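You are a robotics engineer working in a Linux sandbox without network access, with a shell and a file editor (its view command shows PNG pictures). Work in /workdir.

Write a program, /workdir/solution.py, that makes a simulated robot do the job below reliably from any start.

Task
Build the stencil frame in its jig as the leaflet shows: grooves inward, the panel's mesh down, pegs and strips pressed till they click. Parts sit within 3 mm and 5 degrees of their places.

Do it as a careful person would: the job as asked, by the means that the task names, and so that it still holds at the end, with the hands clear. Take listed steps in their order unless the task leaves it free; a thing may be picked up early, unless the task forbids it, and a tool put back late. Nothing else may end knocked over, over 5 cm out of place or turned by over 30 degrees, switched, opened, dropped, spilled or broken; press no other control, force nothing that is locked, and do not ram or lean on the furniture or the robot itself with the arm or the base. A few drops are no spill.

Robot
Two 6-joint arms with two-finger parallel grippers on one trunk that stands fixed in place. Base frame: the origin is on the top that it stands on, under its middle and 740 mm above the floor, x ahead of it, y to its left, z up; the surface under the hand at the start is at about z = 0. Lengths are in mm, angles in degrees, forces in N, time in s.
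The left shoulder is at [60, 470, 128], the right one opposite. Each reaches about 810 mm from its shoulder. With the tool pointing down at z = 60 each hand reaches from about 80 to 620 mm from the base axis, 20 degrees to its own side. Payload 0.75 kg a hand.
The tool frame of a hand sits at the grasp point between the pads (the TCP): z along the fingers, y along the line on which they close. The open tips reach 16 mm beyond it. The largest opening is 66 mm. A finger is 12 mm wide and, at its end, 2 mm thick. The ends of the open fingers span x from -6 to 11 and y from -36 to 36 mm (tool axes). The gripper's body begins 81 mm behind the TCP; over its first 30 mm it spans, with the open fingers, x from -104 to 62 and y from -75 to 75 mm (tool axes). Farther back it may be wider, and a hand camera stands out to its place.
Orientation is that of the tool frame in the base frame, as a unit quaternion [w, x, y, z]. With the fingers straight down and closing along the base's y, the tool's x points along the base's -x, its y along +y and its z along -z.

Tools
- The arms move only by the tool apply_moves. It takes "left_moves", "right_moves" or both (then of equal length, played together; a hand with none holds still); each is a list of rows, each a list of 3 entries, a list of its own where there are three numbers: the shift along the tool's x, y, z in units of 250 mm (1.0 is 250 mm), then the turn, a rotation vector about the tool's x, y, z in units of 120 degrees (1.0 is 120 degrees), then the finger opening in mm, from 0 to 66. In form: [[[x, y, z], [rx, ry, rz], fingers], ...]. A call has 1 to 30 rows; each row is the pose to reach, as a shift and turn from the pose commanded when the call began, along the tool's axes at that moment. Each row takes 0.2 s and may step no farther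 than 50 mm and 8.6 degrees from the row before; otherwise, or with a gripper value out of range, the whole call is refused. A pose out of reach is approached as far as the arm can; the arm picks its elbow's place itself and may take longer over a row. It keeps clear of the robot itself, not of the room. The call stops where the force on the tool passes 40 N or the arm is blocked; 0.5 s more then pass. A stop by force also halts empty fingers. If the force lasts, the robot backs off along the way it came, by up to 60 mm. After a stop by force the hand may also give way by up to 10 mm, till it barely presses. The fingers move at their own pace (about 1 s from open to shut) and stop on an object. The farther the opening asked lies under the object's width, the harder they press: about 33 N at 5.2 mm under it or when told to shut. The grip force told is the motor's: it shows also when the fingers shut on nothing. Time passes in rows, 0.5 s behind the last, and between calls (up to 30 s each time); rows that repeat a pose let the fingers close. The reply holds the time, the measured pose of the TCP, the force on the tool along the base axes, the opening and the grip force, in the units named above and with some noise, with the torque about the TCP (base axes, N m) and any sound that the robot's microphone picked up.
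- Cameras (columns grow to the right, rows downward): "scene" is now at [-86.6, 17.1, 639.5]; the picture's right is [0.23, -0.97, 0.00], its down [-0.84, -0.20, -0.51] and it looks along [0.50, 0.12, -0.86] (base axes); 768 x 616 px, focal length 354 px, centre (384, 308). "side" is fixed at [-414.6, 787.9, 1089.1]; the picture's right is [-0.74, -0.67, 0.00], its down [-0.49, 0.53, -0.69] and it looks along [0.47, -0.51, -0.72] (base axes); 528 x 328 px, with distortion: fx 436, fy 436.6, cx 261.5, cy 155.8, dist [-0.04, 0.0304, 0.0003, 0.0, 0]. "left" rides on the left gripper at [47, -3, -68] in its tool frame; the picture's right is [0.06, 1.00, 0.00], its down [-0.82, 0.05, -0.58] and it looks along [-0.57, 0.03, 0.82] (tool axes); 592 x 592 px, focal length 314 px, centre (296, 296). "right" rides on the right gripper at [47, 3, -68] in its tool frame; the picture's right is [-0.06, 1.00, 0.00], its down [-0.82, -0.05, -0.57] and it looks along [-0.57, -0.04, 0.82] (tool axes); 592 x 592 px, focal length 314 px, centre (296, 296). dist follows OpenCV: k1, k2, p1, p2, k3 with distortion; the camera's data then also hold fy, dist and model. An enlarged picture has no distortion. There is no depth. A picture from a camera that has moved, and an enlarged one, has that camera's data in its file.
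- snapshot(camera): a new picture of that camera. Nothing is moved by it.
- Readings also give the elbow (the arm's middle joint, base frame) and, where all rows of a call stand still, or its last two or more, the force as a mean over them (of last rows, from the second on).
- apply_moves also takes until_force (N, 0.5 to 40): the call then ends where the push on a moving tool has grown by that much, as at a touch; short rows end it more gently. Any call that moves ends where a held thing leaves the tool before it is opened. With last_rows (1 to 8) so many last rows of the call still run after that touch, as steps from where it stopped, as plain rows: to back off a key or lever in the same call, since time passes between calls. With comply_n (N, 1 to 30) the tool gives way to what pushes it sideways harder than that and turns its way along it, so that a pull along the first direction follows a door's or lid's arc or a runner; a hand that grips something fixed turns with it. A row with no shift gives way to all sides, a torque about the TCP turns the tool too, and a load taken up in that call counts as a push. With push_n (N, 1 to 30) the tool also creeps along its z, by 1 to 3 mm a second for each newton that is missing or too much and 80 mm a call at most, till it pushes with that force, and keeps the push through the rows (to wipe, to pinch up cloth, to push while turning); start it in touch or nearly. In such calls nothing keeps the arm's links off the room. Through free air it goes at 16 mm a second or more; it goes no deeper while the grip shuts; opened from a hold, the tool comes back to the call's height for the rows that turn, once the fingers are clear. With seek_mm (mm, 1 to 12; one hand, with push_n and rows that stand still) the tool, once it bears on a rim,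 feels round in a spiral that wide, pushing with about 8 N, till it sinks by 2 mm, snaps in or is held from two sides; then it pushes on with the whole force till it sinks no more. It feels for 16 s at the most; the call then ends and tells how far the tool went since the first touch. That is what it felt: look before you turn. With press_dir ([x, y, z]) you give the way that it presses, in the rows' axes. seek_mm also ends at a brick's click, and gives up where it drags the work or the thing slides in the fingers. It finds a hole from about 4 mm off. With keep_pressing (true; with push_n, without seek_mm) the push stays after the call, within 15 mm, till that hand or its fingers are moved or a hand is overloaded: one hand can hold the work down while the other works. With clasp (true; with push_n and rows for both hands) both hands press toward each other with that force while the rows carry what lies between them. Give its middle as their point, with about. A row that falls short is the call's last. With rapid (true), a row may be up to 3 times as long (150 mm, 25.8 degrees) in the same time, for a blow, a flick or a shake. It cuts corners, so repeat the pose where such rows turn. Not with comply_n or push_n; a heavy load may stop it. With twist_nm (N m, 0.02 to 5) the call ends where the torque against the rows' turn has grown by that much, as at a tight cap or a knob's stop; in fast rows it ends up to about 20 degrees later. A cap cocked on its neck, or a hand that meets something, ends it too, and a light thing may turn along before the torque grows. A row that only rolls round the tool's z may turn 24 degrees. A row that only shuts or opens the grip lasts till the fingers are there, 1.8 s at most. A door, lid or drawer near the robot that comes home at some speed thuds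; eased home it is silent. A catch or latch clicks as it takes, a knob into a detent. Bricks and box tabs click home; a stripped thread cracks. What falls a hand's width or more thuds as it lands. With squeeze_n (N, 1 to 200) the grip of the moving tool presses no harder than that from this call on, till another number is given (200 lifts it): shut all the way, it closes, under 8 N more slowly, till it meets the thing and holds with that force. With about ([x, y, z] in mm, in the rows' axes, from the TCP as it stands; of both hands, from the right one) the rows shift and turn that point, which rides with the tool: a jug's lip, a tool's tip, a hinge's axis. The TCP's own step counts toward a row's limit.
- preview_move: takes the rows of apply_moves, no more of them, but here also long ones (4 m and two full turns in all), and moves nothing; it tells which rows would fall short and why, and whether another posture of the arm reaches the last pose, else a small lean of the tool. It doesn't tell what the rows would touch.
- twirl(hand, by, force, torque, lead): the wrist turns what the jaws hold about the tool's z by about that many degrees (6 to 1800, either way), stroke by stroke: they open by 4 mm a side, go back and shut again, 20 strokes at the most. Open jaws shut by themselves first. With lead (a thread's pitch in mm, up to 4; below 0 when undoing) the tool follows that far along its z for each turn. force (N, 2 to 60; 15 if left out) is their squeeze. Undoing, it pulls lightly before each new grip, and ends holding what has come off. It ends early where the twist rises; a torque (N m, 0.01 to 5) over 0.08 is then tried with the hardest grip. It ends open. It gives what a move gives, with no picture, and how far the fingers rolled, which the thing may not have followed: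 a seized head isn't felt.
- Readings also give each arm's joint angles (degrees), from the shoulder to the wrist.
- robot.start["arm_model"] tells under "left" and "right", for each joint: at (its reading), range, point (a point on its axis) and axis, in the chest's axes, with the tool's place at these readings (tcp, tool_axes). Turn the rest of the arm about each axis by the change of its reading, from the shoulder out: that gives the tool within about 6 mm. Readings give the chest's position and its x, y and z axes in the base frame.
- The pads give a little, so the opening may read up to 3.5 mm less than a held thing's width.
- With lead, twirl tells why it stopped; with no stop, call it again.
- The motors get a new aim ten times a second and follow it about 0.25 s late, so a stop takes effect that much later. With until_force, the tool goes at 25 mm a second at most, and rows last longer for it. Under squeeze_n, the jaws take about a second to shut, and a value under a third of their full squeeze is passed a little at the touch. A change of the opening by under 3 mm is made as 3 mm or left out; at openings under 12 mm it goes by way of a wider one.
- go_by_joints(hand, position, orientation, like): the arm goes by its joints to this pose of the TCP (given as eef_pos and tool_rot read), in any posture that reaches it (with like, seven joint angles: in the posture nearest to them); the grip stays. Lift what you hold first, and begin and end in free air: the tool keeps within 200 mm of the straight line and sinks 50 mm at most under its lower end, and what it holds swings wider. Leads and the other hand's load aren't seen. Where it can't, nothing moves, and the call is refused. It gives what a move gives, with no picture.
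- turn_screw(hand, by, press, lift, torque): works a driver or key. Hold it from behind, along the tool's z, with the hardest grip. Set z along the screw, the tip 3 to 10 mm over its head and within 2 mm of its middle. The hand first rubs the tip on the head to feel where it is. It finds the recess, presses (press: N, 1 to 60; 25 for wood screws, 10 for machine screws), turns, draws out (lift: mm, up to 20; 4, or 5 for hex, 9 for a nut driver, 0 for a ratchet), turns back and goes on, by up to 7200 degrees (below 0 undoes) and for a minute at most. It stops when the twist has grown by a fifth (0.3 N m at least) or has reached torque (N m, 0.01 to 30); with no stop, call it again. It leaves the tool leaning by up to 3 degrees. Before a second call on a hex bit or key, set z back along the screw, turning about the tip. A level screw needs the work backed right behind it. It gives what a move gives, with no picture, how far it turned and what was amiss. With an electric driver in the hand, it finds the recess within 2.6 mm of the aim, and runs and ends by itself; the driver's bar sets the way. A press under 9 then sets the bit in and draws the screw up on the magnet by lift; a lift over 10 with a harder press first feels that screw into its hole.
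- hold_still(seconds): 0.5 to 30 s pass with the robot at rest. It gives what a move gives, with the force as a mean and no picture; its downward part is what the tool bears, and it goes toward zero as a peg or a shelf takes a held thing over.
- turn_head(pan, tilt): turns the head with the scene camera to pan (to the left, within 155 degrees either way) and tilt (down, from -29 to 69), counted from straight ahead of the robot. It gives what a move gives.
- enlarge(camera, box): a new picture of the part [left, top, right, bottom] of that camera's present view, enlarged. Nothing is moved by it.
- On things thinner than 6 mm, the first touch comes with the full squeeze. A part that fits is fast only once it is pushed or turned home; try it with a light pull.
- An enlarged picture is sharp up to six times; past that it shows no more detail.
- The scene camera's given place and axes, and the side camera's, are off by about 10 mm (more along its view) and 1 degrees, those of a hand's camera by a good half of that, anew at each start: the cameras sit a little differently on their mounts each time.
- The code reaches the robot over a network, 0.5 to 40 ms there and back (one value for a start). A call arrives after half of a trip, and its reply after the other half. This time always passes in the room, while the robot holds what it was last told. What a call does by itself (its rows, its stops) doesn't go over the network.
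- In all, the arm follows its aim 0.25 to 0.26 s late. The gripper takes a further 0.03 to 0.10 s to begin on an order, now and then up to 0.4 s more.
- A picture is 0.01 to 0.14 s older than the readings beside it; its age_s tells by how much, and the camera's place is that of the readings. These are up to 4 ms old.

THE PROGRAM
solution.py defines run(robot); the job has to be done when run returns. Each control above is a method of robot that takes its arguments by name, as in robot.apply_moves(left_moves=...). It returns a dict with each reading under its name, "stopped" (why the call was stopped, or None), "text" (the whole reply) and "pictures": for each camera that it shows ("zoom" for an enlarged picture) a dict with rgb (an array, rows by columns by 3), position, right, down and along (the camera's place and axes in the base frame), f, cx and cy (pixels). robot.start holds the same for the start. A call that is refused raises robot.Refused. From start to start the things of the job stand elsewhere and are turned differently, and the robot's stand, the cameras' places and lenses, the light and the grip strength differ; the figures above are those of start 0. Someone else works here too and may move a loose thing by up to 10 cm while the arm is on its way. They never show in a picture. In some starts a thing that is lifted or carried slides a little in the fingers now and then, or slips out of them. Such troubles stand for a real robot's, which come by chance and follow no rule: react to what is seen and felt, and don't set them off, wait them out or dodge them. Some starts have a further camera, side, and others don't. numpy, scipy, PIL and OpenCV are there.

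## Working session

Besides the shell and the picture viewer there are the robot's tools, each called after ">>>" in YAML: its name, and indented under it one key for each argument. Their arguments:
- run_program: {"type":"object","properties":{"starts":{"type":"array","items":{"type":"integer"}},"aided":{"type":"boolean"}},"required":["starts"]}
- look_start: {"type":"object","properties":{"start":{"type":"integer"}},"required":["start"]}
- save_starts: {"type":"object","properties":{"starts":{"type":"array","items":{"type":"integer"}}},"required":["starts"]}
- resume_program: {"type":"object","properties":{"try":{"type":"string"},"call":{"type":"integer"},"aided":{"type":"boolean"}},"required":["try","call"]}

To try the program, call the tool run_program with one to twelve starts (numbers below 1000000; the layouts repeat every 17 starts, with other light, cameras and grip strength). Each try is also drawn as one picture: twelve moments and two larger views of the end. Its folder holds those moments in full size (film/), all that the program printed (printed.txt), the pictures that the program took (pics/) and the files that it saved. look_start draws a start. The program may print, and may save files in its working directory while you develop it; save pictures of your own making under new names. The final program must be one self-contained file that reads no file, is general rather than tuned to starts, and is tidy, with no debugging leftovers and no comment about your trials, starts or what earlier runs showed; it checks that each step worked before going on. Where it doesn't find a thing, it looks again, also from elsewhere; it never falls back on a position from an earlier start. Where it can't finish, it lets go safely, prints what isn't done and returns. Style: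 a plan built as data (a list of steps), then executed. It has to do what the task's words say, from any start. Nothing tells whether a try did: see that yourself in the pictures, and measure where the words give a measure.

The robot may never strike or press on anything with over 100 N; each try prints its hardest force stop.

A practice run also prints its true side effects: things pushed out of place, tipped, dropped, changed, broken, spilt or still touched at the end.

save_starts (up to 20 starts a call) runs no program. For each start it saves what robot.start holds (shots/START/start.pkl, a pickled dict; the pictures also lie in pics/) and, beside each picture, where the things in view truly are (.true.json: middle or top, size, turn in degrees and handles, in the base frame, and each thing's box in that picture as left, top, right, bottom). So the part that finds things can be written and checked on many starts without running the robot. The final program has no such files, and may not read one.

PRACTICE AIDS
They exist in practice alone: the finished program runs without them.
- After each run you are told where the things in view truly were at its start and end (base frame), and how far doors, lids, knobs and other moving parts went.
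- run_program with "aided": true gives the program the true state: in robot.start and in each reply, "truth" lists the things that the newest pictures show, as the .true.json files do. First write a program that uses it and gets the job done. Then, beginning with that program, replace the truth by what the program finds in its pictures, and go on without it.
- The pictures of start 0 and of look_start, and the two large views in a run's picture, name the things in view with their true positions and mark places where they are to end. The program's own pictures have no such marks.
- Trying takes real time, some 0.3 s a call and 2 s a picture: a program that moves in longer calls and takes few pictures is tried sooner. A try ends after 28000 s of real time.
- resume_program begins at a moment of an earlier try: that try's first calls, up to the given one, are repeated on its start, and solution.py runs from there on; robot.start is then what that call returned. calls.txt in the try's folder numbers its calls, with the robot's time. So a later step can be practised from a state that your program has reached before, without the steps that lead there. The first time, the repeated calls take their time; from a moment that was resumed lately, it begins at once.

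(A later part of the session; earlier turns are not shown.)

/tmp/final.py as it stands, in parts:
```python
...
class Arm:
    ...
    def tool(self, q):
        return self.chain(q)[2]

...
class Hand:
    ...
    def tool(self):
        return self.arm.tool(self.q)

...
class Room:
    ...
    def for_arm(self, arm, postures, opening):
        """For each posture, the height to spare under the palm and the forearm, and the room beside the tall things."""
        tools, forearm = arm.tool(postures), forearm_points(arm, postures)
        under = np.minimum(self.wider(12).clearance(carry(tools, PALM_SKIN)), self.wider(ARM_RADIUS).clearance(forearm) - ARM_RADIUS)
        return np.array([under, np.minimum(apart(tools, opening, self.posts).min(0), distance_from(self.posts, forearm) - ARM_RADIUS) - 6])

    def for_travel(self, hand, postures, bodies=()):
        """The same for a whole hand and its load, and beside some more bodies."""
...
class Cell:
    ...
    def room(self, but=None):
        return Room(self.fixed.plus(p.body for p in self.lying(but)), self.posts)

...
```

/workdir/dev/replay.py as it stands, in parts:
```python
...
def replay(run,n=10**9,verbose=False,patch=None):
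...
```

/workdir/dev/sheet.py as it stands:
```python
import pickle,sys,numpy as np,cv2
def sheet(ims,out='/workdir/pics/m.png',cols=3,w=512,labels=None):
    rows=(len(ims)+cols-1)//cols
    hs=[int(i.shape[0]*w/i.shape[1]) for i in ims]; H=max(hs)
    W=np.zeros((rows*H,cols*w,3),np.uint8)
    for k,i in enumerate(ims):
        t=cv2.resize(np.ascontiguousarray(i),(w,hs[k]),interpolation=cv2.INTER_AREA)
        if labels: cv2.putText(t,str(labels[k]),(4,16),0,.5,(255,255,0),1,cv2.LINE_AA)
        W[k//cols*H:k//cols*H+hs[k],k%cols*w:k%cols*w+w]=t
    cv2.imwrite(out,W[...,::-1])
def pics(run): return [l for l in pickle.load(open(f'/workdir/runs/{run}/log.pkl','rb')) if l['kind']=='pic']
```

```bash
cd /workdir && cat dev/replay.py /tmp/noway.py /tmp/a.py; cat src/k_grasp.py | sed -n 60,130p; sed -n 1,45p src/e_arm.py
```

```text
"""replay(run, n): runs the try's solution.py on the recorded replies till call n (or the end); gives its globals and frames."""
import sys,glob,os,json,pickle,cv2,numpy as np; sys.path.insert(0,'/workdir/dev')
from calls import calls
class Halt(BaseException): pass
def replay(run,n=10**9,verbose=False,patch=None):
    C=calls(run); files=[f for f in sorted(glob.glob(f'/workdir/runs/{run}/pics/*.png'),key=lambda f:int(os.path.basename(f).split('_')[0])) if int(os.path.basename(f).split('_')[0])>0]
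    src=open(f'/workdir/runs/{run}/solution.py').read().replace('run = _wrap(run)','')
    G={'__name__':'sol'}; exec(compile(src,f'/workdir/runs/{run}/solution.py','exec'),G)
    G['say']=(lambda *a:print(*[round(float(x),2) if isinstance(x,(float,np.floating)) else x for x in a])) if verbose else lambda *a:None
    G['show']=lambda *a:''; G['keep']=lambda *a:''
    if patch: patch(G)
    class R:
        Refused=RuntimeError; start=C[0][2]; i=0; n=0; k=0; clock=0
        def __getattr__(s,name):
            def call(**kw):
                if s.n>=n or s.i+1>=len(C): raise Halt
                s.i+=1; nm,kw0,rep=C[s.i]
                if nm!=name: print('DIVERGED at',s.i,nm,name); raise Halt
                if isinstance(rep,str): raise RuntimeError(rep)
                s.n+=1
                for cam,p in rep['pictures'].items():
                    while not files[s.k].endswith(f'_{cam}.png'): s.k+=1
                    p['rgb']=cv2.imread(files[s.k])[...,::-1].copy(); p['file']=files[s.k]; s.k+=1
                return rep
            return call
    F={}
    try: G['run'](R())
    except BaseException as e:
        if not isinstance(e,Halt): print('raised',repr(e))
        tb=e.__traceback__
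        while tb: F[tb.tb_frame.f_code.co_name]=tb.tb_frame.f_locals; tb=tb.tb_next
    return G,F
import sys; sys.path.insert(0,'/workdir/dev')
from replay import replay
import numpy as np,pickle
np.set_printoptions(precision=1,suppress=True,linewidth=190)
run,n,kind=sys.argv[1],int(sys.argv[2]),sys.argv[3]
G,F=replay(run,n)
globals().update(G)
cell=F['run']['cell']
pickle.dump(dict(base=cell.base,board=cell.board,table=cell.table,errors=[h.arm.errors for h in cell.hands],parts=[(p.kind,p.pose,p.place,p.home) for p in cell.parts]),open(f'/tmp/state_{run}.pkl','wb'))
for part in cell.loose(kind):
    print(kind,part.pose[:3,3],'base',carry(inverse(cell.base),part.pose[:3,3]),'axes',part.pose[:3,0].round(2).tolist(),part.pose[:3,2].round(2).tolist())
    room=cell.room(part); g=GRASPS[kind]
    for hand in cell.hands:
        best=[]
        for at,_ in attitudes(cell,part):
            tools=at@g.grips
            q=hand.arm.joints(tools); jr=joint_room(q); jb=joint_room(hand.arm.joints(tools@back(55))); ju=joint_room(hand.arm.joints(shifted(tools,35*UP)))
            for k in range(len(tools)):
                if tools[k,2,2]<-.3 and jr[k]>-3:
                    t=tools[k:k+1]; w=g.widths[k]; v=np.r_[jr[k]-5,jb[k]-2,ju[k]-1,room.for_fingers(t,w,1)-.7,room.for_fingers(t,w+7,1)-.7,room.for_arm(hand.arm,q[k:k+1],w+14)[:,0]-5]
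                    best.append((np.nan_to_num(v,nan=-50).min(),k,v,q[k],carry(g.grips[k],PINCH)))
        for b in sorted(best,key=lambda b:-b[0])[:5]: print('  ',hand.name,'jr,jb,ju,f0,f7,under,beside',b[2],'q',b[3],b[4])
import sys; sys.path.insert(0,'/workdir/dev')
from calls import calls
import numpy as np
np.set_printoptions(precision=1,suppress=True,linewidth=200)
run,a,b,h=sys.argv[1],int(sys.argv[2]),int(sys.argv[3]),sys.argv[4]
C=[c for c in calls(run) if not isinstance(c[2],str)]
for i in range(a,b):
    n,kw,r=C[i]
    if h+'_joint angles' in r:
        t=r['text']; extra=[l for l in t.split('\n') if not l.startswith(('left_','right_','clock','chest','head'))]
        print(i,n,len(kw.get(h+'_moves',[])),np.array(r[h+'_joint angles']),np.array(r[h+'_eef_pos']),np.array(r[h+'_ft_force']),' | '.join(extra)[:230])
    def best_alike(self, costs):
        copies = SYMMETRY[self.kind]
        return np.repeat(costs.reshape(-1, copies).min(1), copies)


GRASPS = {kind: Grasps(kind) for kind in KIT}


def strain(arm, tools, leeway=0):
    """A cost for coming near the limits of the joints, at some poses and on the way there."""
    spare = np.minimum(joint_room(arm.joints(tools)), joint_room(arm.joints(tools @ back(STAND_BACK))) + 3)
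    return np.where(spare > 5 - leeway, 10 / np.clip(spare, 2, 25), np.inf)


def standing(hand, tools, widths, room, leeway=0):
    """The cost of having the gripper at each of some poses near the table, and how far it may open there."""
    costs = strain(hand.arm, tools, leeway) + 5 * (1 + tools[:, 2, 2])
    costs[(tools[:, 2, 2] > -0.4 + leeway / 50) | (joint_room(hand.arm.joints(shifted(tools, 35 * UP))) < 1 - leeway)] = np.inf
    crowding, openings = np.full(len(tools), np.inf), np.zeros(len(tools))
    for width in np.unique(widths):
        index = np.flatnonzero(np.isfinite(costs) & (widths == width))
        index = index[room.for_fingers(tools[index], width, 1) > TIP_ROOM - leeway]
        over, beside = room.for_arm(hand.arm, hand.arm.joints(tools[index]), width + 14)
        costs[index] += np.where(np.minimum(over, beside) > 5 - leeway, 15 / np.clip(over, 2, 30) + 10 * ramp(beside, 30, 8), np.inf)
        for side, margin, penalty in ((7, 4, 0), (5, 2, 1), (3.5, 1, 3)):
            height = room.for_fingers(tools[index], width + 2 * side, margin)
            cost = penalty + 1.5 / np.clip(height, TIP_ROOM, 3) + np.maximum(TIP_ROOM - height, 0)
            better = (height > TIP_ROOM - leeway) & (cost < crowding[index])
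            crowding[index[better]], openings[index[better]] = cost[better], width + 2 * side
            index = index[height <= TIP_ROOM]
    return costs + crowding, openings


def shortfall(room, tool, *openings):
    """How much higher than at some pose a tool has to be for its fingers to touch nothing."""
    return np.clip(TIP_ROOM - min(room.for_fingers(tool, opening, 1) for opening in openings), 0, LEEWAY)


def arms_apart(hand, postures, other, other_postures):
    """The distance between the middle lines of both forearms and wrists."""
    def line(arm, q):
        elbow, wrist, tool = arm.chain(q)
        palm = tool[..., :3, 3] - 110 * tool[..., :3, 2]
        return np.stack([elbow + (wrist - elbow) * s for s in (0, 0.25, 0.5, 0.75, 1)] + [palm], -2)
    return norm(line(hand.arm, postures)[..., None, :] - line(other.arm, other_postures)[..., None, :, :], axis=-1).min((-1, -2))


@functools.lru_cache(maxsize=None)
def meeting_poses():
    """Poses for a part between the hands, low over the mat, in the base's frame."""
    rng = np.random.default_rng(2)
    turns = np.vstack([Rotation.random(4000, rng).as_matrix(),
                       [turn(np.r_[rng.normal(0, 12, 2), 0]) @ rot_z(rng.uniform(0, 360)) for _ in range(1500)]])
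    return np.array([pose(rot, rng.uniform((170, -70, 90), (330, 70, 230))) for rot in turns])


def meeting(kind, giver, grip, taker, next_grip, room):
    """The best pose at which one hand can take a part from the other, or None."""
    poses = giver.arm.base @ meeting_poses()
    costs = meeting_poses()[:, :3, 3] @ (0.008, 0, 0.015) + (1 - poses[:, 2, 2]) * {'panel': 12, 'peg': 0}.get(kind, 1)
    for hand, at in ((giver, grip), (taker, next_grip)):
        tools = poses @ at
        costs = costs + 2 * strain(hand.arm, tools) + 2 * (1 + tools[:, 2, 2]) ** 2
    for at in poses[np.argsort(costs)[:min(np.isfinite(costs).sum(), 60)]]:
        first, second = (hand.arm.joints(at @ g @ np.array([ORIGIN, back(STAND_BACK)])) for hand, g in ((giver, grip), (taker, next_grip)))
        if (min(room.for_arm(giver.arm, first, WIDE).min(), room.for_arm(taker.arm, second, WIDE).min(),
                room.wider(12).clearance(carry(at, SHAPES[kind].skin(10)))) > 35
                and arms_apart(giver, first[0], taker, second[0]) > 115):
            return at
    return None

# ---------------------------------------------------------------- arm kinematics

SHOULDER = np.array([60, 470, 128.])        # of the left arm; the right one is its mirror image
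UPPER_ARM, UPPER_BEND = math.hypot(59.55, 300), math.degrees(math.atan2(59.55, 300))
FOREARM, HAND_LENGTH = 300.0, 199.74
JOINT_RANGE = np.array([[-120, -70, 20, -165, 14, -170], [120, 66, 168, 165, 121, 170.]])
CAMERA_MOUNT = {1: pose(turn((-28.08, -26.45, 83.6)), (45.7, -4.3, -68.65)),
                -1: pose(turn((-26.87, -28.56, 90.22)), (46.88, 3.48, -68.25))}
ERROR_SIZE = np.r_[0.5, 0.5, 0.6, 1.5, 1.5, 1.5,        # joint zeros
                   14, 14, 2, 0.2, 0.2, 1.0,            # place of the arm's foot beside the jig
                   1.5, 0.8, 1.2,                       # link lengths
                   0.4, 0.4, 0.4, 0.25, 0.25, 0.25,     # fingers on the wrist
                   4, 4, 4, 0.7, 0.7, 0.7]              # camera on the hand


def rotations(axis, angles):
    """A stack of rotations about one coordinate axis."""
    c, s = np.cos(np.radians(angles)), np.sin(np.radians(angles))
    out = np.zeros(np.shape(angles) + (3, 3))
    i, j = (axis + 1) % 3, (axis + 2) % 3
    out[..., axis, axis], out[..., i, i], out[..., j, j], out[..., i, j], out[..., j, i] = 1, c, c, -s, s
    return out


class Arm:
    """Joint angles to tool poses and back, for stacks of them, with the given errors of build."""

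    def __init__(self, side, base=ORIGIN, errors=0 * ERROR_SIZE):
        self.side, self.base, self.errors = side, base, errors
        self.zeros = errors[:6]
        self.foot = nudged(base @ pose(at=SHOULDER * (1, side, 1)), errors[6:12])
        self.stand_off, self.upper, self.fore = errors[12:15] + (0, UPPER_ARM, FOREARM)
        self.tip = nudged(pose(at=(0, 0, HAND_LENGTH)), errors[15:21])
        self.mount = nudged(CAMERA_MOUNT[side], errors[21:])

    def chain(self, q):
        """Elbow, wrist and tool pose."""
        q = np.asarray(q, float) + self.zeros
        waist = rotations(2, q[..., 0])
        elbow = waist[..., 0] * self.stand_off + (waist @ rotations(1, q[..., 1] + UPPER_BEND))[..., 2] * self.upper
        fore = waist @ rotations(1, q[..., 1] + q[..., 2])
        wrist = np.zeros(q.shape[:-1] + (4, 4))
        wrist[..., :3, :3] = fore @ rotations(2, q[..., 3]) @ rotations(1, q[..., 4]) @ rotations(2, q[..., 5])
        wrist[..., :3, 3], wrist[..., 3, 3] = elbow + fore[..., 2] * self.fore, 1
        wrist = self.foot @ wrist
```

```bash
cd /workdir && export OMP_NUM_THREADS=1 && python3 /tmp/a.py 023_start105 215 234 right | cut -c1-260; cat > /tmp/r105.py <<'EOF'
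import sys; sys.path.insert(0,'/workdir/dev')
from replay import replay
import numpy as np,pickle
np.set_printoptions(precision=1,suppress=True,linewidth=190)
log=[]
def patch(G):
    G['_ODDS']={k:0 for k in G['_ODDS']}
    r0=G['route']
    def route(hand,goal,room,bodies,detours,least):
        rows=r0(hand,goal,room,bodies,detours,least)
        if hand.robot.n>=219:
            ends=np.array([hand.q,goal]); print(hand.robot.n,hand.name,least,rows is not None and len(rows),'q',hand.q,'goal',goal,'room',room.for_travel(hand,ends,bodies).T.tolist(), 'arm',room.for_arm(hand.arm,ends,hand.opening).T, hand.tool[:3,3], hand.tool[:3,2].round(2))
        return rows
    G['route']=route
G,F=replay('023_start105',226,patch=patch)
EOF
python3 /tmp/r105.py; grep -n "KEEP_OUT\|POLE\|PEDESTALS\|BACKDROP" src/c_parts.py
```

```text
215 apply_moves 4 [ 79.9  30.1   0.   98.6 -59.6  79.7 125.1] [ 297.6 -104.2   70.2] [-0.7  3.8 10.7] right joints allow a turn about the tool's z of: [50.0, -300.0]
216 apply_moves 4 [ 79.9  30.2   0.   98.9 -59.8  79.4 125.4] [ 297.6 -104.4   69. ] [-1.3 -5.5 15.1] right joints allow a turn about the tool's z of: [50.0, -300.0]
217 apply_moves 3 [ 79.9  30.2   0.   98.9 -59.8  79.4 125.4] [ 297.7 -104.4   68.8] [-0.5 -1.  -0.9] right joints allow a turn about the tool's z of: [50.0, -300.0]
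218 apply_moves 3 [ 79.9  30.2   0.   98.9 -59.8  79.4 123.9] [ 297.7 -104.4   68.8] [-1.   0.  -0.8] right joints allow a turn about the tool's z of: [50.0, -290.0]
219 apply_moves 2 [ 79.9  30.2   0.   98.9 -59.8  79.5 123.6] [ 297.6 -104.7   69. ] [-1.8 -7.1 -1.6] right joints allow a turn about the tool's z of: [50.0, -290.0]
220 apply_moves 9 [ 85.9  28.    0.   96.  -55.9  86.2 121.5] [252.7 -92.2  97.5] [ 0.7 -1.6 -8.5] right joints allow a turn about the tool's z of: [50.0, -290.0]
221 apply_moves 0 [ 85.9  28.    0.   95.9 -55.9  86.2 121.5] [252.7 -92.2  97.5] [ 1.4 -1.5 -7. ] left joints allow a turn about the tool's z of: [170.0, -170.0]
222 apply_moves 0 [ 85.9  28.    0.   95.9 -55.9  86.2 121.5] [252.7 -92.2  97.5] [ 1.2 -1.6 -7.1] left joints allow a turn about the tool's z of: [170.0, -170.0]
223 apply_moves 6 [ 91.8  27.1   0.   91.2 -52.7  93.7 119.9] [206.7 -80.2 125.5] [ 0.8 -1.4 -7.6] right joints allow a turn about the tool's z of: [50.0, -290.0]
224 apply_moves 0 [ 91.8  27.1   0.   91.2 -52.7  93.7 119.9] [206.7 -80.2 125.5] [ 1.5 -1.7 -6.4] left joints allow a turn about the tool's z of: [170.0, -170.0]
225 apply_moves 6 [ 95.   27.8   0.   84.1 -50.3 101.7 117.4] [175.9 -71.5 153.1] [  9.7 -16.2  -1.6] right joints allow a turn about the tool's z of: [50.0, -290.0] | the right forearm leant on something, up to 12 N
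226 apply_moves 0 [ 95.   27.8   0.   84.1 -50.3 101.7 117.4] [175.8 -71.4 153.2] [  9.8 -16.4  -1.4] left joints allow a turn about the tool's z of: [170.0, -170.0] | the right forearm leant on something, up to 11 N
227 apply_moves 6 [ 96.   29.2   0.   77.9 -49.6 107.4 115.7] [163.6 -65.6 172.2] [ 10.3 -17.4  -2.3] right hand out of reach, approached as far as the arm can: row 4 (row 4: the arm would meet the robot's body; short by 5.0 mm and 0.0 degrees) | right joints 
228 go_by_joints 0 [ 95.9  29.4   0.   77.6 -49.6 107.5 115.5] [163.9 -64.4 172.1] [-1.7 11.8  1.3] the right forearm leant on something, up to 13 N
229 apply_moves 0 [ 95.9  29.4   0.   77.6 -49.6 107.5 115.5] [163.9 -64.4 172.1] [-1.3 13.4  0.8] left joints allow a turn about the tool's z of: [170.0, -170.0]
230 apply_moves 6 [ 96.8  31.3   0.   70.6 -49.3 113.2 113.5] [151.  -57.7 190.5] [ 11.9 -18.4  -3. ] right hand out of reach, approached as far as the arm can: row 4 (row 4: the arm would meet the robot's body; short by 4.0 mm and 0.0 degrees) | right joints 
231 go_by_joints 0 [ 96.7  31.5   0.   70.3 -49.3 113.4 113.5] [151.2 -56.9 190.7] [-1.5 14.3  1.7] the right forearm leant on something, up to 13 N
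232 apply_moves 0 [ 96.7  31.5   0.   70.3 -49.3 113.4 113.5] [151.1 -56.9 190.6] [-1.6 13.4  1.3] left joints allow a turn about the tool's z of: [170.0, -170.0]
233 apply_moves 6 [ 96.6  33.3   0.   63.9 -51.5 115.5 113.1] [152.4 -43.3 207.6] [ 0.8 13.7  2.7] right hand out of reach, approached as far as the arm can: row 4 (row 4: the arm would meet the robot's body; short by 9.0 mm and 0.0 degrees) | right joints all
220 left 0 22 q [-46.93  29.74  74.77 -32.96  68.31  80.4 ] goal [ 14.95 -17.33  94.3    0.   103.03  -0.05] room [[46.93084511633174, 44.50442523302661], [282.07989267633866, 228.7499194682498]] arm [[104.36 155.4 ]
 [357.57 228.75]] [  8.85 -28.76 105.99] [ 0.4  -0.25 -0.88]
222 right 0 False q [ 85.88  27.97  95.97 -55.9   86.23 121.5 ] goal [ 56.18  20.9   84.91   3.35  78.57 115.14] room [[49.9299851479481, -10.573064110635379], [25.00000000000003, 164.70066024639289]] arm [[ 64.68 -10.57]
 [ 99.   164.7 ]] [  97.89 -134.7    90.34] [ 0.22  0.84 -0.5 ]
press peg 1 till it clicks: the right arm found no clear way
223 right 0 False q [ 91.77  27.09  91.23 -52.74  93.7  119.89] goal [-14.95 -17.33  94.3    0.   103.03   0.05] room [[92.6679749778911, -58.44142798560136], [285.157007133466, 228.64477978020466]] arm [[ 92.67 -58.44]
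 [351.61 228.64]] [  86.   -180.71  118.58] [ 0.22  0.84 -0.5 ]
223 left 0 3 q [ 15.21 -17.69  94.49  -0.29 102.99   0.48] goal [ 14.95 -17.33  94.3    0.   103.03  -0.05] room [[282.86874087410524, 228.53037123027912], [282.07989267633866, 228.7499194682498]] arm [[358.57 228.53]
 [357.57 228.75]] [-510.52  -62.03  301.18] [-0.06 -0.03 -1.  ]
224 right 0 False q [ 91.77  27.09  91.23 -52.74  93.7  119.89] goal [-14.95 -17.33  94.3    0.   103.03   0.05] room [[92.6679749778911, -58.44142798560136], [285.157007133466, 228.64477978020466]] arm [[ 92.67 -58.44]
 [351.61 228.64]] [  86.   -180.71  118.58] [ 0.22  0.84 -0.5 ]
press peg 1 till it clicks: the right arm found no clear way
225 right 0 False q [ 95.05  27.78  84.1  -50.32 101.7  117.42] goal [-14.95 -17.33  94.3    0.   103.03   0.05] room [[120.47835210241495, -89.33914919222366], [285.157007133466, 228.64477978020466]] arm [[120.48 -89.34]
 [351.61 228.64]] [  77.59 -210.73  146.43] [ 0.26  0.83 -0.5 ]
225 left 0 3 q [ 14.79 -17.18  93.98  -0.02 102.98  -0.12] goal [ 14.95 -17.33  94.3    0.   103.03  -0.05] room [[283.0766077495888, 228.8314922737111], [282.07989267633866, 228.7499194682498]] arm [[358.67 228.83]
 [357.57 228.75]] [-510.29  -59.06  301.55] [-0.07 -0.03 -1.  ]
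226 right 0 False q [ 95.05  27.78  84.1  -50.32 101.7  117.42] goal [-14.95 -17.33  94.3    0.   103.03   0.05] room [[120.47835210241495, -89.33914919222366], [285.157007133466, 228.64477978020466]] arm [[120.48 -89.34]
 [351.61 228.64]] [  77.59 -210.73  146.43] [ 0.26  0.83 -0.5 ]
press peg 1 till it clicks: the right arm found no clear way
94:BACKDROP = Shape([LEAFLET, WALL], motley=[LEAFLET, WALL])
97:PEDESTALS = Shape([drum(0, 0, 56, 0, 60)] + [drum(60, y, radius, 0, top) for y in (-470, 470)
99:POLE = Shape([drum(-20, 0, 55, 0, 900)])
100:KEEP_OUT = Shape([drum(0, 0, 107, 0, 67), drum(0, 0, 34, 0, 153)])      # what an arm shuns round its own foot
```

```bash
cd /workdir && awk '/STEP seat panel/{p=1} p' runs/023_start104/out.txt | grep -v "there " | cut -c1-210 | sed -n '8,130p' | grep -v "    fit\|helper\|hover\|reach\|close\|  plan" | head -75
```

```text
CHAOS panel [-66.87  38.63  98.82] 544
TROUBLE seat panel 1 the panel has slipped in the fingers 546 [('fit_part', 2474), ('bring', 2451), ('seat', 2367), ('_travel', 2669), ('travel', 1701), ('_follow', 2680)]
    slid 1 0.71 [-0.21 -0.08 -0.  ]
    slid 1 0.88 [ 0.06 -0.07  0.01]
  survey 8 [('strip', [332, -200, 8], 0.83), ('strip', [235, -30, 23], 0.81), ('strip', [466, -82, 8], 0.73), ('strip', [471, 56, 8], 0.73), ('strip', [246, -211, 9], 0.73), ('strip', [309, -4, 16], 0.66), ('pa
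STEP seat panel 1 554 902.0
  pick panel [-65.79  37.55  57.88] tilt 7.07 cost 3.09 [('left', 10.5, 24.5, 7)]
    lying panel [-0.17  0.32 -0.11 -0.1  -0.02 -0.05] 0.92 #55@556
    enter -2.81 [ 0.14  0.33 12.19 -0.21 -0.3   0.16] [0.19 0.32]
    level 2.59
    lay 0.86 [ 0.44  0.28  1.7  -0.06 -0.33 -0.05] 10.0
    seated 0.35 -0.55 [ 0.1   0.24 -0.68  0.02 -0.06  0.04]
STEP seat strip 1 578 935.0
  pick strip [471.43  55.78   8.17] tilt 1.06 cost 2.8 [('right', 23.0, 37.0, 1)]
    lying strip [  5.25   6.33  -0.03 -35.05 175.27   2.78] 0.61 #60@581
  pick strip [476.68  62.11   8.14] tilt 177.43 cost 7.78 [('right', 23.0, 37.0, 3), ('left', 23.0, 35.0, 89)]
    lying strip [ 0.13  0.15  0.27 -2.27 -0.01 -0.25] 0.59 #61@583
    enter -5.16 [-0.45 -0.32  3.84 -0.52  0.3   0.04] [-0.51 -0.4 ]
    level 1.04
STEP press strip 1 till it clicks 622 1022.2
    push left 5 [-0.95 -0.43  6.45] [0.8, 0.7, 11.0] False
    push left 9 [-0.93 -0.42  6.45] [-5.9, 11.2, 12.6] False
    push left 13 [-1.05 -0.34  6.35] [2.2, -4.1, 21.6] False
  HEARD 629 snap
    push left 17 [-0.83  0.01  5.36] [7.9, -13.3, 32.0] True
    pressed True 1.36
STEP seat strip 2 631 1036.0
  pick strip [ 332.05 -200.36    8.02] tilt 1.12 cost 2.8 [('right', 23.0, 37.0, 1)]
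    lying strip [ 0.27  0.89 -0.6   0.33  1.45  0.09] 0.8 #67@634
    enter -0.13 [-0.96  0.41  8.87 -0.09  0.67  0.25] [-1.07  0.4 ]
    enter -4.27 [-0.02  1.01  4.73 -0.16  0.46  0.05] [-0.08  0.99]
  HEARD 658 snap
    push right 5 [ 0.23  0.94 -3.09] [7.7, 12.2, 13.4] True
STEP seat strip 3 661 1091.1
  pick strip [465.88 -82.27   8.37] tilt 1.9 cost 4.52 [('right', 23.0, 37.0, 14)]
    lying strip [ 5.32  6.02 -9.77  2.45 -0.35  1.34] 0.78 #71@665
  pick strip [471.2  -76.25  -1.4 ] tilt 1.1 cost 14.02 [('right', 23.0, 37.0, 1), ('left', 23.0, 35.0, 43)]
    lying strip [ 0.06 -1.02  1.67 -2.98 -1.04 -0.51] 0.84 #72@667
    enter -2.91 [-0.53  0.05  6.09  0.53 -0.17  0.09] [-0.5   0.11]
    push right 5 [-0.28  0.09 -2.49] [8.2, 19.4, 16.1] False
    level 0.57
STEP press strip 3 till it clicks 727 1226.2
    push left 5 [ 1.01  0.5  13.26] [0.2, -0.1, 20.6] False
    push left 9 [ 1.02  0.65 13.24] [0.9, -0.9, 30.2] False
    push left 13 [ 1.03  0.74 13.25] [2.0, -3.8, 35.8] False
  STOP 736 stopped in row 4 (left hand): the force on the tool passed its limit at 46 N (the readings are 
    push left 17 [ 1.55  0.06 13.07] [0.8, -1.0, -0.1] False
    pressed False 9.25
TROUBLE press strip 3 till it clicks a strip has not clicked 739 [('press_part', 2519)]
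    slid 1 0.81 [-0.21 -0.06  0.02]
    slid 1 0.89 [ 0.09 -0.05  0.01]
  survey 12 [('strip', [235, -30, 23], 0.81), ('strip', [246, -211, 9], 0.73), ('strip', [309, -4, 16], 0.66)]
STEP press strip 3 till it clicks 747 1251.1
  STOP 754 stopped in row 4 (left hand): the force on the tool passed its limit at 41 N (the readings are 
    push left 5 [ 2.61  0.65 13.27] [-0.9, 2.5, -0.1] False
    pressed False 9.16
TROUBLE press strip 3 till it clicks a strip has not clicked 757 [('press_part', 2519)]
    slid 1 0.8 [-0.22  0.04  0.03]
    slid 1 0.89 [ 0.08 -0.03  0.01]
  survey 12 [('strip', [235, -30, 23], 0.81), ('strip', [246, -211, 9], 0.73), ('strip', [309, -4, 16], 0.66)]
STEP press strip 3 till it clicks 765 1271.0
  STOP 772 stopped in row 4 (left hand): the force on the tool passed its limit at 45 N (the readings are 
    push left 5 [ 1.67  0.98 13.3 ] [0.3, 0.6, 1.0] False
    pressed False 9.23
TROUBLE press strip 3 till it clicks a strip has not clicked 775 [('press_part', 2519)]
    slid 1 0.81 [-0.17 -0.05  0.03]
```

```bash
cd /workdir && awk '/STEP seat strip 3/{p=1} p' runs/023_start104/out.txt | cut -c1-200 | grep -v "slid\|STOP" | sed -n '5,62p'; cat dev/fits.py
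```

```text
    lying strip [ 0.06 -1.02  1.67 -2.98 -1.04 -0.51] 0.84 #72@667
    reach 0.77 [ 0.02 -0.77  0.46 -0.04  0.1   0.05]
    close 23.0 21.9 32.2
    fit [-0.6  -0.02 -0.34  0.   -2.09  0.12] [(75, 0.98)] cam 0.0 rest 0 0.0 #73@672
  plan right inf 10.04 0 [('right', 21.9, 2), ('left', 23.0, 60)]
    fit [ 0.44 -0.03 -0.66 -0.2  -0.28  0.07] [(75, 0.85), (70, 0.54)] cam 0.25 rest 0 0.0 #74@679
    reach 0.63 [-0.13  0.06  0.63 -0.09 -0.15 -0.13]
    close 23.0 21.9 32.0
    fit [ 0.34  0.04 -1.43 -0.29  0.58 -0.47] [(57, 0.51), (88, 0.87)] cam 0.25 rest 0 0.0 #75@686
  plan left inf 6.12 0 [('left', 21.9, 61), ('right', 23.0, 15)]
    fit [0.53 0.14 0.3  0.49 2.79 0.23] [(76, 0.57), (90, 0.78)] cam 0.48 rest 0 0.0 #76@694
    reach 0.81 [-0.17  0.79 -0.04 -0.18  0.   -0.04]
    close 23.0 21.9 31.6
    fit [-0.45  0.03 -1.12 -0.28 -0.64 -0.42] [(84, 0.94), (71, 0.61)] cam 0.5 rest 0 0.0 #77@702
  plan right 3.85 1.85 3 [('right', 21.9, 16)]
    helper 201.16
    fit [ 0.43  0.01 -0.08 -1.5  -2.63 -0.64] [(102, 0.92), (186, 0.37)] cam 0.65 rest 554 0.84 #78@713
    fit [  0.33  -0.31  -1.12 -21.55  -2.74  -6.77] [(109, 0.56), (150, 0.53)] cam 2.36 rest 541 0.77 #79@713
    fit [-0.79 -0.37 -0.67  1.5  -8.23 -0.14] [(84, 0.65), (190, 0.24)] cam 2.48 rest 526 0.78 #80@713
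    fit [ 0.42  0.03 -0.06 -1.03 11.37 -0.66] [(82, 0.93), (186, 0.37)] cam 0.6 rest 556 0.84 #81@713
    fit [ -1.49   0.17  -1.72   4.82 -17.21   2.81] [(84, 0.59), (166, 0.19)] cam 2.05 rest 497 0.79 #82@713
    fit [ 1.66  0.13 -0.35  4.37 16.54  0.19] [(88, 0.64), (177, 0.06)] cam 0.51 rest 439 0.8 #83@713
    hover 1.06 [ 0.52  0.11  0.44  0.54 -0.21 -0.06]
    enter -2.91 [-0.53  0.05  6.09  0.53 -0.17  0.09] [-0.5   0.11]
    push right 5 [-0.28  0.09 -2.49] [8.2, 19.4, 16.1] False
    fit [ 0.01  0.    0.12 -0.16 -0.19 -0.06] [(102, 0.9), (115, 0.52)] cam 0.52 rest 448 0.87 #84@725
    level 0.57
STEP press strip 3 till it clicks 727 1226.2
    push left 5 [ 1.01  0.5  13.26] [0.2, -0.1, 20.6] False
    push left 9 [ 1.02  0.65 13.24] [0.9, -0.9, 30.2] False
    push left 13 [ 1.03  0.74 13.25] [2.0, -3.8, 35.8] False
    push left 17 [ 1.55  0.06 13.07] [0.8, -1.0, -0.1] False
    pressed False 9.25
    fit [-0.16  0.15 -3.47  4.59  1.59  0.13] [(116, 0.86)] cam 0.41 rest 246 0.86 #85@739
TROUBLE press strip 3 till it clicks a strip has not clicked 739 [('press_part', 2519)]
    there strip None 0.81 [-0.11 -0.36  0.52 -0.19  0.28  0.22]
    there strip None 0.73 [-0.03 -0.03  0.17  0.17  0.21  0.01]
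    there strip None 0.65 [-0.04 -0.06  0.08 -0.08  0.07 -0.06]
  survey 12 [('strip', [235, -30, 23], 0.81), ('strip', [246, -211, 9], 0.73), ('strip', [309, -4, 16], 0.66)]
STEP press strip 3 till it clicks 747 1251.1
    push left 5 [ 2.61  0.65 13.27] [-0.9, 2.5, -0.1] False
    pressed False 9.16
    fit [2.09 0.78 0.14 0.39 0.28 0.19] [(120, 0.83)] cam 0.35 rest 426 0.71 #86@757
TROUBLE press strip 3 till it clicks a strip has not clicked 757 [('press_part', 2519)]
    there strip None 0.8 [-0.06 -0.23  0.35 -0.18  0.17  0.11]
    there strip None 0.73 [-0.02 -0.03  0.13  0.1   0.13  0.  ]
    there strip None 0.66 [ 0.16  0.17 -0.16  0.19 -1.18  0.01]
  survey 12 [('strip', [235, -30, 23], 0.81), ('strip', [246, -211, 9], 0.73), ('strip', [309, -4, 16], 0.66)]
STEP press strip 3 till it clicks 765 1271.0
    push left 5 [ 1.67  0.98 13.3 ] [0.3, 0.6, 1.0] False
    pressed False 9.23
    fit [ 1.    1.32 -0.06 -0.3   0.07  0.43] [(124, 0.91)] cam 0.48 rest 495 0.74 #87@775
TROUBLE press strip 3 till it clicks a strip has not clicked 775 [('press_part', 2519)]
    there strip None 0.8 [-0.01 -0.12  0.22 -0.15  0.12  0.07]
    there strip None 0.73 [-0.02 -0.02  0.11  0.16  0.16  0.  ]
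    there strip None 0.65 [ 0.21  0.18 -0.12  0.29 -1.89  0.01]
    there strip None 0.82 [ 0.03 -0.92  1.5   1.98 -2.46 -1.14]
  survey 11 [('strip', [235, -30, 23], 0.81), ('strip', [246, -211, 9], 0.73), ('strip', [309, -4, 16], 0.66), ('strip', [-43, -75, 42], 0.73)]
"""fits.py run n[l|r] ... -> pics/m.png"""
import sys,cv2,os; sys.path.insert(0,'/workdir/dev')
from sheet import sheet
ims=[];lab=[];run=None
for a in sys.argv[1:]:
    if 'start' in a: run=a; continue
    im=cv2.imread(f'/workdir/runs/{run}/fit{int(a.rstrip("lr")):03d}.jpg')[...,::-1]
    for k in range(im.shape[1]//592):
        if a[-1] in 'lr' and 'lr'[k]!=a[-1]: continue
        ims.append(im[:,592*k:592*k+592]); lab.append(f'{run[4:]} #{a}')
sheet(ims,cols=min(len(ims),int(os.environ.get('C',3))),w=int(os.environ.get('W',420)),labels=lab)
```

```bash
cd /workdir && C=3 W=500 python3 dev/fits.py 023_start104 72 73 78 84 85 && awk '/STEP seat strip 3/{p=1} p' runs/023_start104/out.txt | cut -c1-200 | grep -v "slid\|STOP\|there\|push" | sed -n '46,64p'
```

```text
STEP seat strip 3 783 1290.6
  pick strip [-42.82 -74.98  42.1 ] tilt 0.0 cost 6.25 [('left', 23.0, 37.0, 0)]
    lying strip [ 0.19 -0.64  1.22  0.41  1.52  0.23] 0.79 #88@785
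    reach 1.07 [-0.2  -0.37 -1.07  0.18  0.69  0.19]
    close 23.0 21.9 32.3
    fit [-0.39  0.19  1.89  0.3   0.32  0.24] [(84, 0.88)] cam 0.33 rest 89 0.87 #89@791
  plan left 1.4 -0.6 2 [('left', 21.9, 1)]
    helper 262.38
    fit [ 0.18  0.15 -1.75  7.84  1.15 -0.02] [(110, 0.66), (195, 0.37)] cam 0.79 rest 297 0.92 #90@796
    fit [ 0.18  0.14 -1.74  7.78  1.15 -0.01] [(111, 0.66), (195, 0.38)] cam 0.8 rest 294 0.92 #91@796
    fit [  0.18   0.14  -1.78   7.91 -12.79  -0.96] [(110, 0.66), (195, 0.38)] cam 0.78 rest 294 0.92 #92@796
    fit [ 0.18  0.12 -1.67  7.23 15.05  0.87] [(112, 0.68), (195, 0.37)] cam 0.82 rest 294 0.92 #93@796
    fit [ -0.38   0.16  -3.55   0.3  -21.27   0.29] [(90, 0.5), (205, 0.22)] cam 0.65 rest 295 0.91 #94@796
    fit [ 0.18  0.12 -1.64  6.86 30.95  1.8 ] [(111, 0.67), (195, 0.36)] cam 0.85 rest 294 0.92 #95@796
    hover 0.88 [ 0.41  0.17 -0.19 -0.05 -0.15 -0.03]
    enter -5.05 [-0.6   0.16  3.95 -0.35  0.3  -0.05] [-0.66  0.1 ]
    fit [-1.33  0.1   1.22 -5.55 -0.07 -0.4 ] [(88, 0.73), (120, 0.57)] cam 0.54 rest 256 0.93 #96@803
    fit [-1.33  0.1   1.21 -5.57 -0.09 -0.4 ] [(88, 0.73), (121, 0.57)] cam 0.54 rest 255 0.92 #97@803
    fit [ -1.33   0.1    1.18  -5.46 -14.09   0.28] [(89, 0.72), (121, 0.57)] cam 0.53 rest 256 0.93 #98@803
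```

View /workdir/pics/m.png

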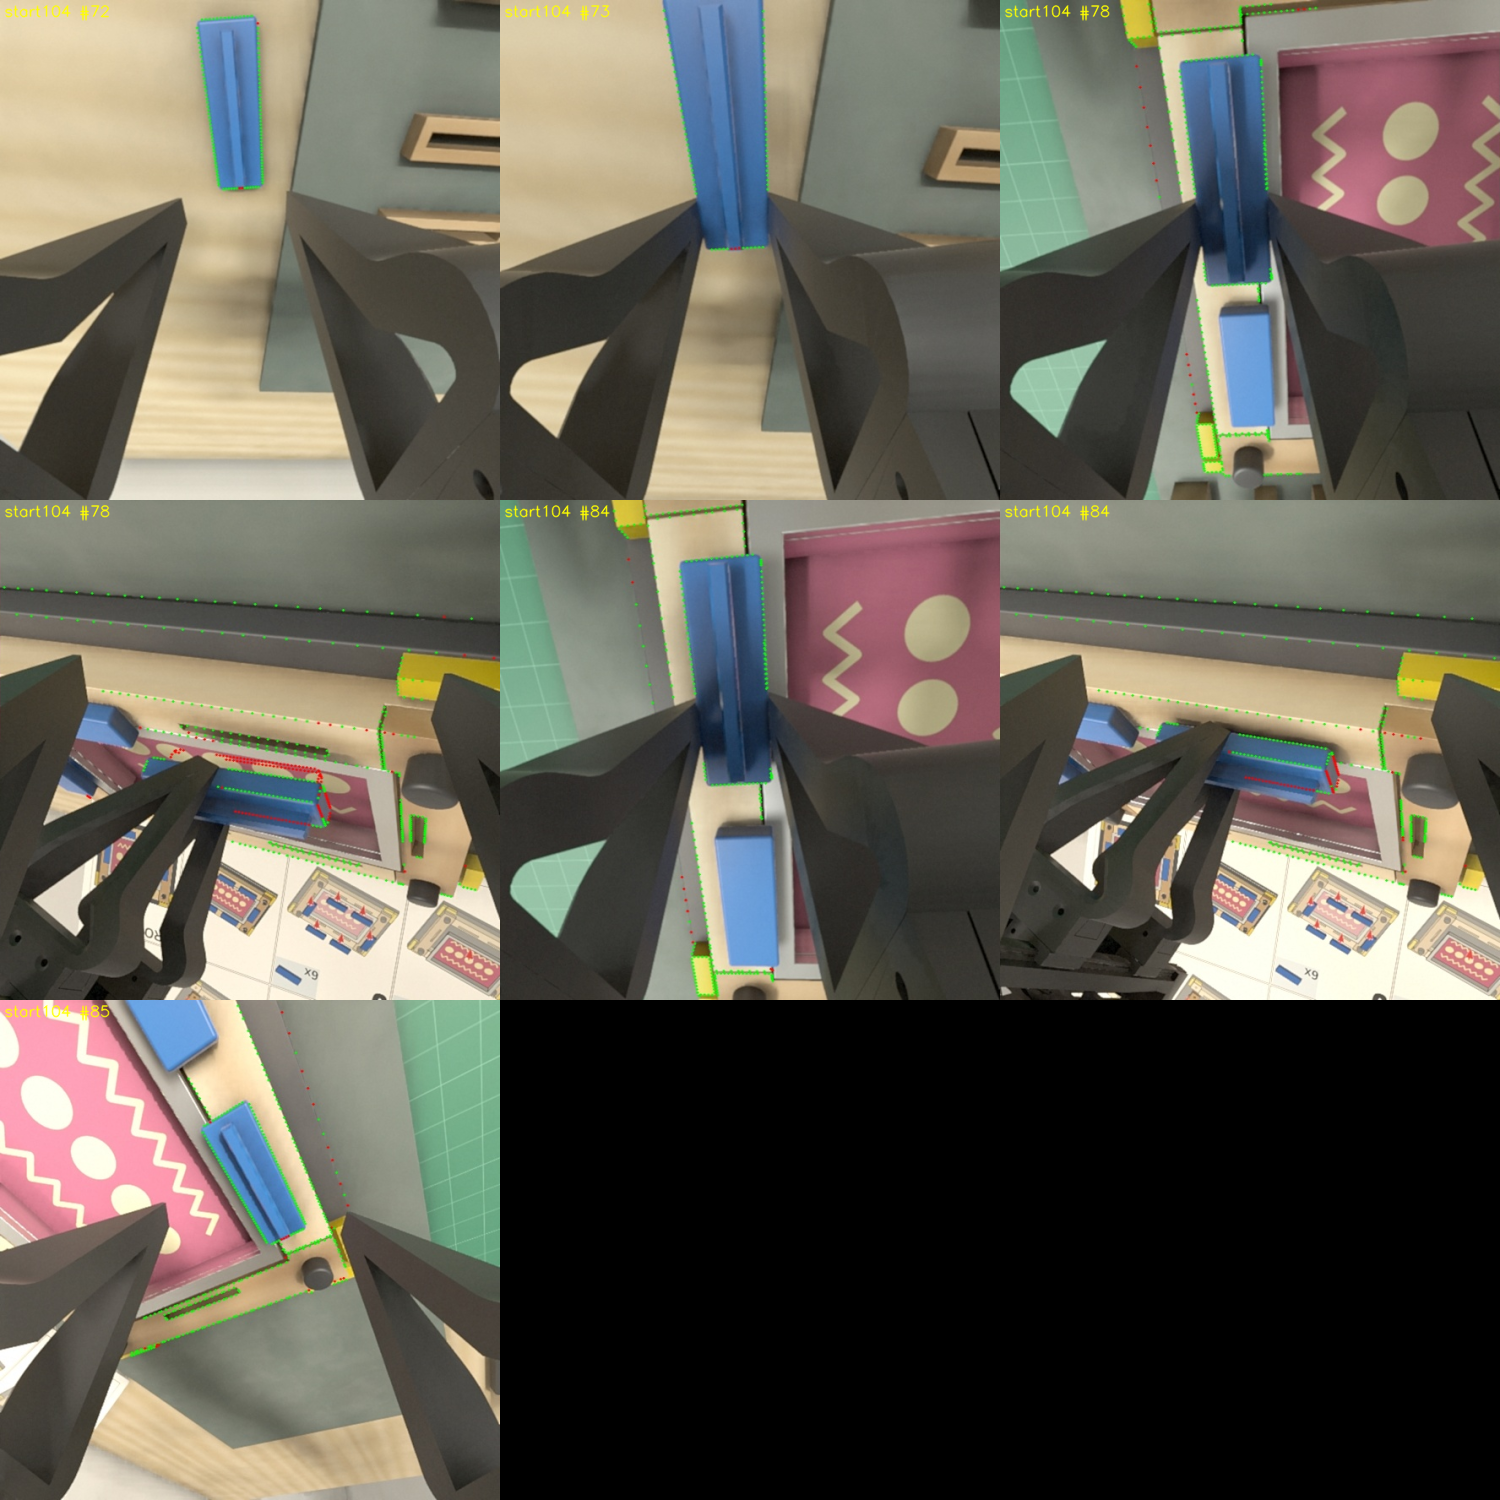

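```bash
cd /workdir && for s in 102 107 108 116 117; do echo "== $s"; awk '/CHAOS peg/{p=1} p' runs/023_start$s/out.txt | grep "CHAOS\|TROUBLE\|pick peg\|lying peg\|reach\|survey\|around.* [1-9]$" | sed -e "s/\[('fit_part.*//" -e "s/('strip', [^)]*),\? \?//g" -e "s/('panel', [^)]*),\? \?//g" | cut -c1-150 | awk '/CHAOS/{n=0} {n++; if (n<11) print}' | tail -${N:-13}; done; cat src/f_terrain.py | sed -n 1,68p
```

```text
== 102
CHAOS peg [ 23.57 -69.5   94.84] 420
TROUBLE seat peg 3 the peg has slipped in the fingers 422 
  survey 6 [('peg', [372, -73, 27], 0.78)]
  pick peg [372.19 -73.15  26.5 ] tilt 3.79 cost 3.53 [('right', 18.0, 32.0, 4)]
    lying peg [-1.76 -1.26  1.82 -1.07  3.06  0.32] 0.8 #45@434
    reach 0.52 [ 0.43  0.3  -0.4  -0.09  0.05 -0.04]
  survey 7 []
  around [82.63 49.55 10.  ] 1
  pick peg [227.11 -59.6   16.02] tilt 72.31 cost 14.32 [('right', 12.0, 19.0, 23), ('left', 18.0, 30.0, 49)]
    lying peg [ 13.56  -1.17   2.84  21.94  -3.42 167.66] 0.2 #48@502
== 107
CHAOS peg [-17.21  22.88  90.81] 309
TROUBLE seat peg 3 the peg has slipped in the fingers 311 
  survey 6 [('peg', [690, -218, 8], 0.56), ('peg', [295, 23, 19], 0.66)]
  pick peg [294.95  23.1   18.65] tilt 93.3 cost 7.14 [('right', 7.8, 21.8, 12), ('left', 18.0, 30.0, 57)]
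    lying peg [-0.32  0.91 -0.72  0.29  2.1   0.69] 0.81 #35@324
    reach 0.74 [ 0.36  0.64 -0.63 -0.38  0.43  0.05]
    reach 0.76 [ 0.59  0.48  0.13 -0.   -0.18  0.12]
TROUBLE seat peg 4 there is no way to take a peg 373 
  survey 7 [('peg', [690, -218, 8], 0.56)]
TROUBLE seat peg 4 there is no way to take a peg 383 
== 108
CHAOS peg [ 28.18 -77.19  69.92] 275
TROUBLE seat peg 1 the peg has slipped in the fingers 277 
  survey 4 [('peg', [374, -177, 15], 0.72), ('peg', [304, -161, 18], 0.54), ('peg', [145, -226, 7], 0.54)]
  pick peg [ 144.98 -226.32    7.16] tilt 72.77 cost 5.56 [('right', 18.0, 32.0, 13)]
    lying peg [ 0.14  0.38 -1.34 -0.11  0.39  0.03] 0.4 #28@290
    reach 0.54 [-0.18  0.29  0.54  0.65  0.46  0.27]
  pick peg [ 303.81 -160.59   17.76] tilt 91.64 cost 11.49 [('right', 12.0, 26.0, 15), ('left', 18.0, 30.0, 33)]
    lying peg [ 0.27  0.27 -0.23 -0.49 -1.92 -1.48] 0.7 #31@329
    reach 0.97 [ 0.13 -0.96 -0.95 -0.08 -0.2  -0.03]
    reach 0.4 [-0.08 -0.06 -0.4  -0.07 -0.29 -0.01]
== 116
    reach 0.76 [-0.6  -0.47  0.65  0.25  0.29 -0.16]
  pick peg [  69.46 -127.25   17.07] tilt 73.14 cost 11.3 [('right', 12.0, 26.0, 22), ('left', 18.0, 30.0, 71)]
    lying peg [-0.06  0.49  0.03 -0.36  1.07  0.59] 0.85 #52@411
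CHAOS peg [ 82.39 -67.31  83.72] 505
TROUBLE seat peg 4 the peg has slipped in the fingers 507 
  survey 7 []
  survey 7 []
  around [-383.23 -270.98   10.  ] 1
  pick peg [-608.49 -297.02   14.54] tilt 1.63 cost 13.92 [('left', 18.0, 32.0, 31)]
    lying peg [ 0.71  0.31  0.85 -5.4   2.64 -0.32] 0.0 #63@581
TROUBLE seat peg 4 a peg is no longer where it was 581 
  survey 7 []
  survey 7 []
== 117
  pick peg [ 402.75 -103.55   18.37] tilt 92.67 cost 8.26 [('right', 7.8, 21.8, 15), ('left', 18.0, 30.0, 70)]
    lying peg [-0.98  0.54 -0.71 -0.9   0.11  0.94] 0.83 #31@272
    reach 0.71 [ 0.09 -0.7  -0.15 -0.08 -0.06 -0.1 ]
CHAOS peg [ -9.63 -28.02  85.99] 278
TROUBLE seat peg 2 the peg has slipped in the fingers 280 
  survey 5 [('peg', [279, 181, 9], 0.7)]
  pick peg [279.39 180.73   8.71] tilt 90.97 cost 10.97 [('right', 7.8, 17.8, 32), ('left', 18.0, 30.0, 38)]
    lying peg [ 0.11  0.34  0.59 -0.07 -0.1  -1.84] 0.72 #33@290
    reach 0.65 [ 0.2  -0.62 -0.58  0.06  0.67 -0.23]
    reach 0.73 [-0.71  0.2  -0.09  0.09  0.04 -0.01]
  survey 6 []
  around [-303.98   78.55   10.  ] 1
  pick peg [214.72 -58.93  16.62] tilt 75.34 cost 15.43 [('right', 12.0, 22.0, 33), ('left', 18.0, 30.0, 66)]
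# ---------------------------------------------------------------- what stands on the table

class Terrain:
    """The height of everything on the table, for each square millimetre of the jig's frame."""

    CORNER, CELLS = np.array([-900, -560]), np.array([1800, 980])

    def __init__(self, height=None):
        self.height = np.zeros(self.CELLS, np.float32) if height is None else height

    def _column(self, solid, at):
        """The cells under a solid, and its top over each; NaN beside it."""
        corners = carry(at, solid.corners)[:, :2] - self.CORNER
        low = np.clip(np.floor(corners.min(0)), 0, self.CELLS).astype(int)
        high = np.clip(np.ceil(corners.max(0)), 0, self.CELLS).astype(int)
        x, y = np.ogrid[low[0]:high[0], low[1]:high[1]]
        x, y = x + self.CORNER[0] + 0.5, y + self.CORNER[1] + 0.5
        top, bottom = np.inf, -np.inf
        for a, b, c, d in solid.planes @ inverse(at):
            level = -(a * x + b * y + d) / math.copysign(max(abs(c), 1e-6), c)
            top, bottom = (np.minimum(top, level), bottom) if math.copysign(1, c) > 0 else (top, np.maximum(bottom, level))
        return self.height[low[0]:high[0], low[1]:high[1]], np.where(top >= bottom, top, np.nan)

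    def plus(self, bodies):
        """This terrain with more shapes, each at its pose, on it."""
        out = Terrain(self.height.copy())
        for shape, at in bodies:
            for solid in shape.solids:
                cells, top = out._column(solid, at)
                np.fmax(cells, top, out=cells, casting='unsafe')
            for hollow in shape.hollows if at[2, 2] > 0.9 else ():
                cells, top = out._column(hollow, at)
                cells[~np.isnan(top)] = carry(at, hollow.corners)[:, 2].min()
        return out

    def grown(self, margin):
        """This terrain with everything so much wider to all sides; narrower for a margin below 0."""
        size = 2 * abs(margin) + 1
        form = cv2.getStructuringElement(cv2.MORPH_ELLIPSE if size < 10 else cv2.MORPH_RECT, (size, size))
        return Terrain((cv2.dilate if margin > 0 else cv2.erode)(self.height, form))

    def clearance(self, points):
        """How high the nearest of some points, or of each row of points, is over the terrain."""
        x = np.clip(points[..., 0] - self.CORNER[0], 0, self.CELLS[0] - 1).astype(np.intp)
        y = np.clip(points[..., 1] - self.CORNER[1], 0, self.CELLS[1] - 1).astype(np.intp)
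        return (points[..., 2] - self.height[x, y]).min(-1)

    def dropped(self, shape, at, way, reach):
        """The pose nearest to a given one, along a way, at which a shape comes to lie on the terrain."""
        steps = np.arange(-reach, reach, 0.5 if reach < 20 else 1.0)
        touching = self.clearance(carry(at, shape.skin(5)) + steps[:, None, None] * way) < 0
        landings = steps[1:][touching[1:] & ~touching[:-1]]
        return shifted(at, way * min(landings, key=abs, default=0))

    def tipped(self, shape, at):
        """A pose, tilted as the shape would be if it were laid on the terrain there."""
        for _ in range(2):
            points = carry(at, shape.skin(5))
            arms = np.c_[np.ones(len(points)), (points - at[:3, 3])[:, :2]]
            _, a, b = linprog((1, 0, 0), -arms, self.clearance(points[:, None]), bounds=[(None, None), (-0.25, 0.25), (-0.25, 0.25)]).x
            at = nudged(at, np.degrees([0, 0, 0, b, -a, 0]))
        return at

    def under(self, view, pixels, height):
        """The points that some pixels show, if their middle is so high over the terrain."""
        levels = np.arange(90.0, -1, -1)
        over = self.clearance(view.on_level(pixels.mean(0), levels[:, None])[:, None])
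        return view.on_level(pixels, levels[np.argmax(over <= height)])
```

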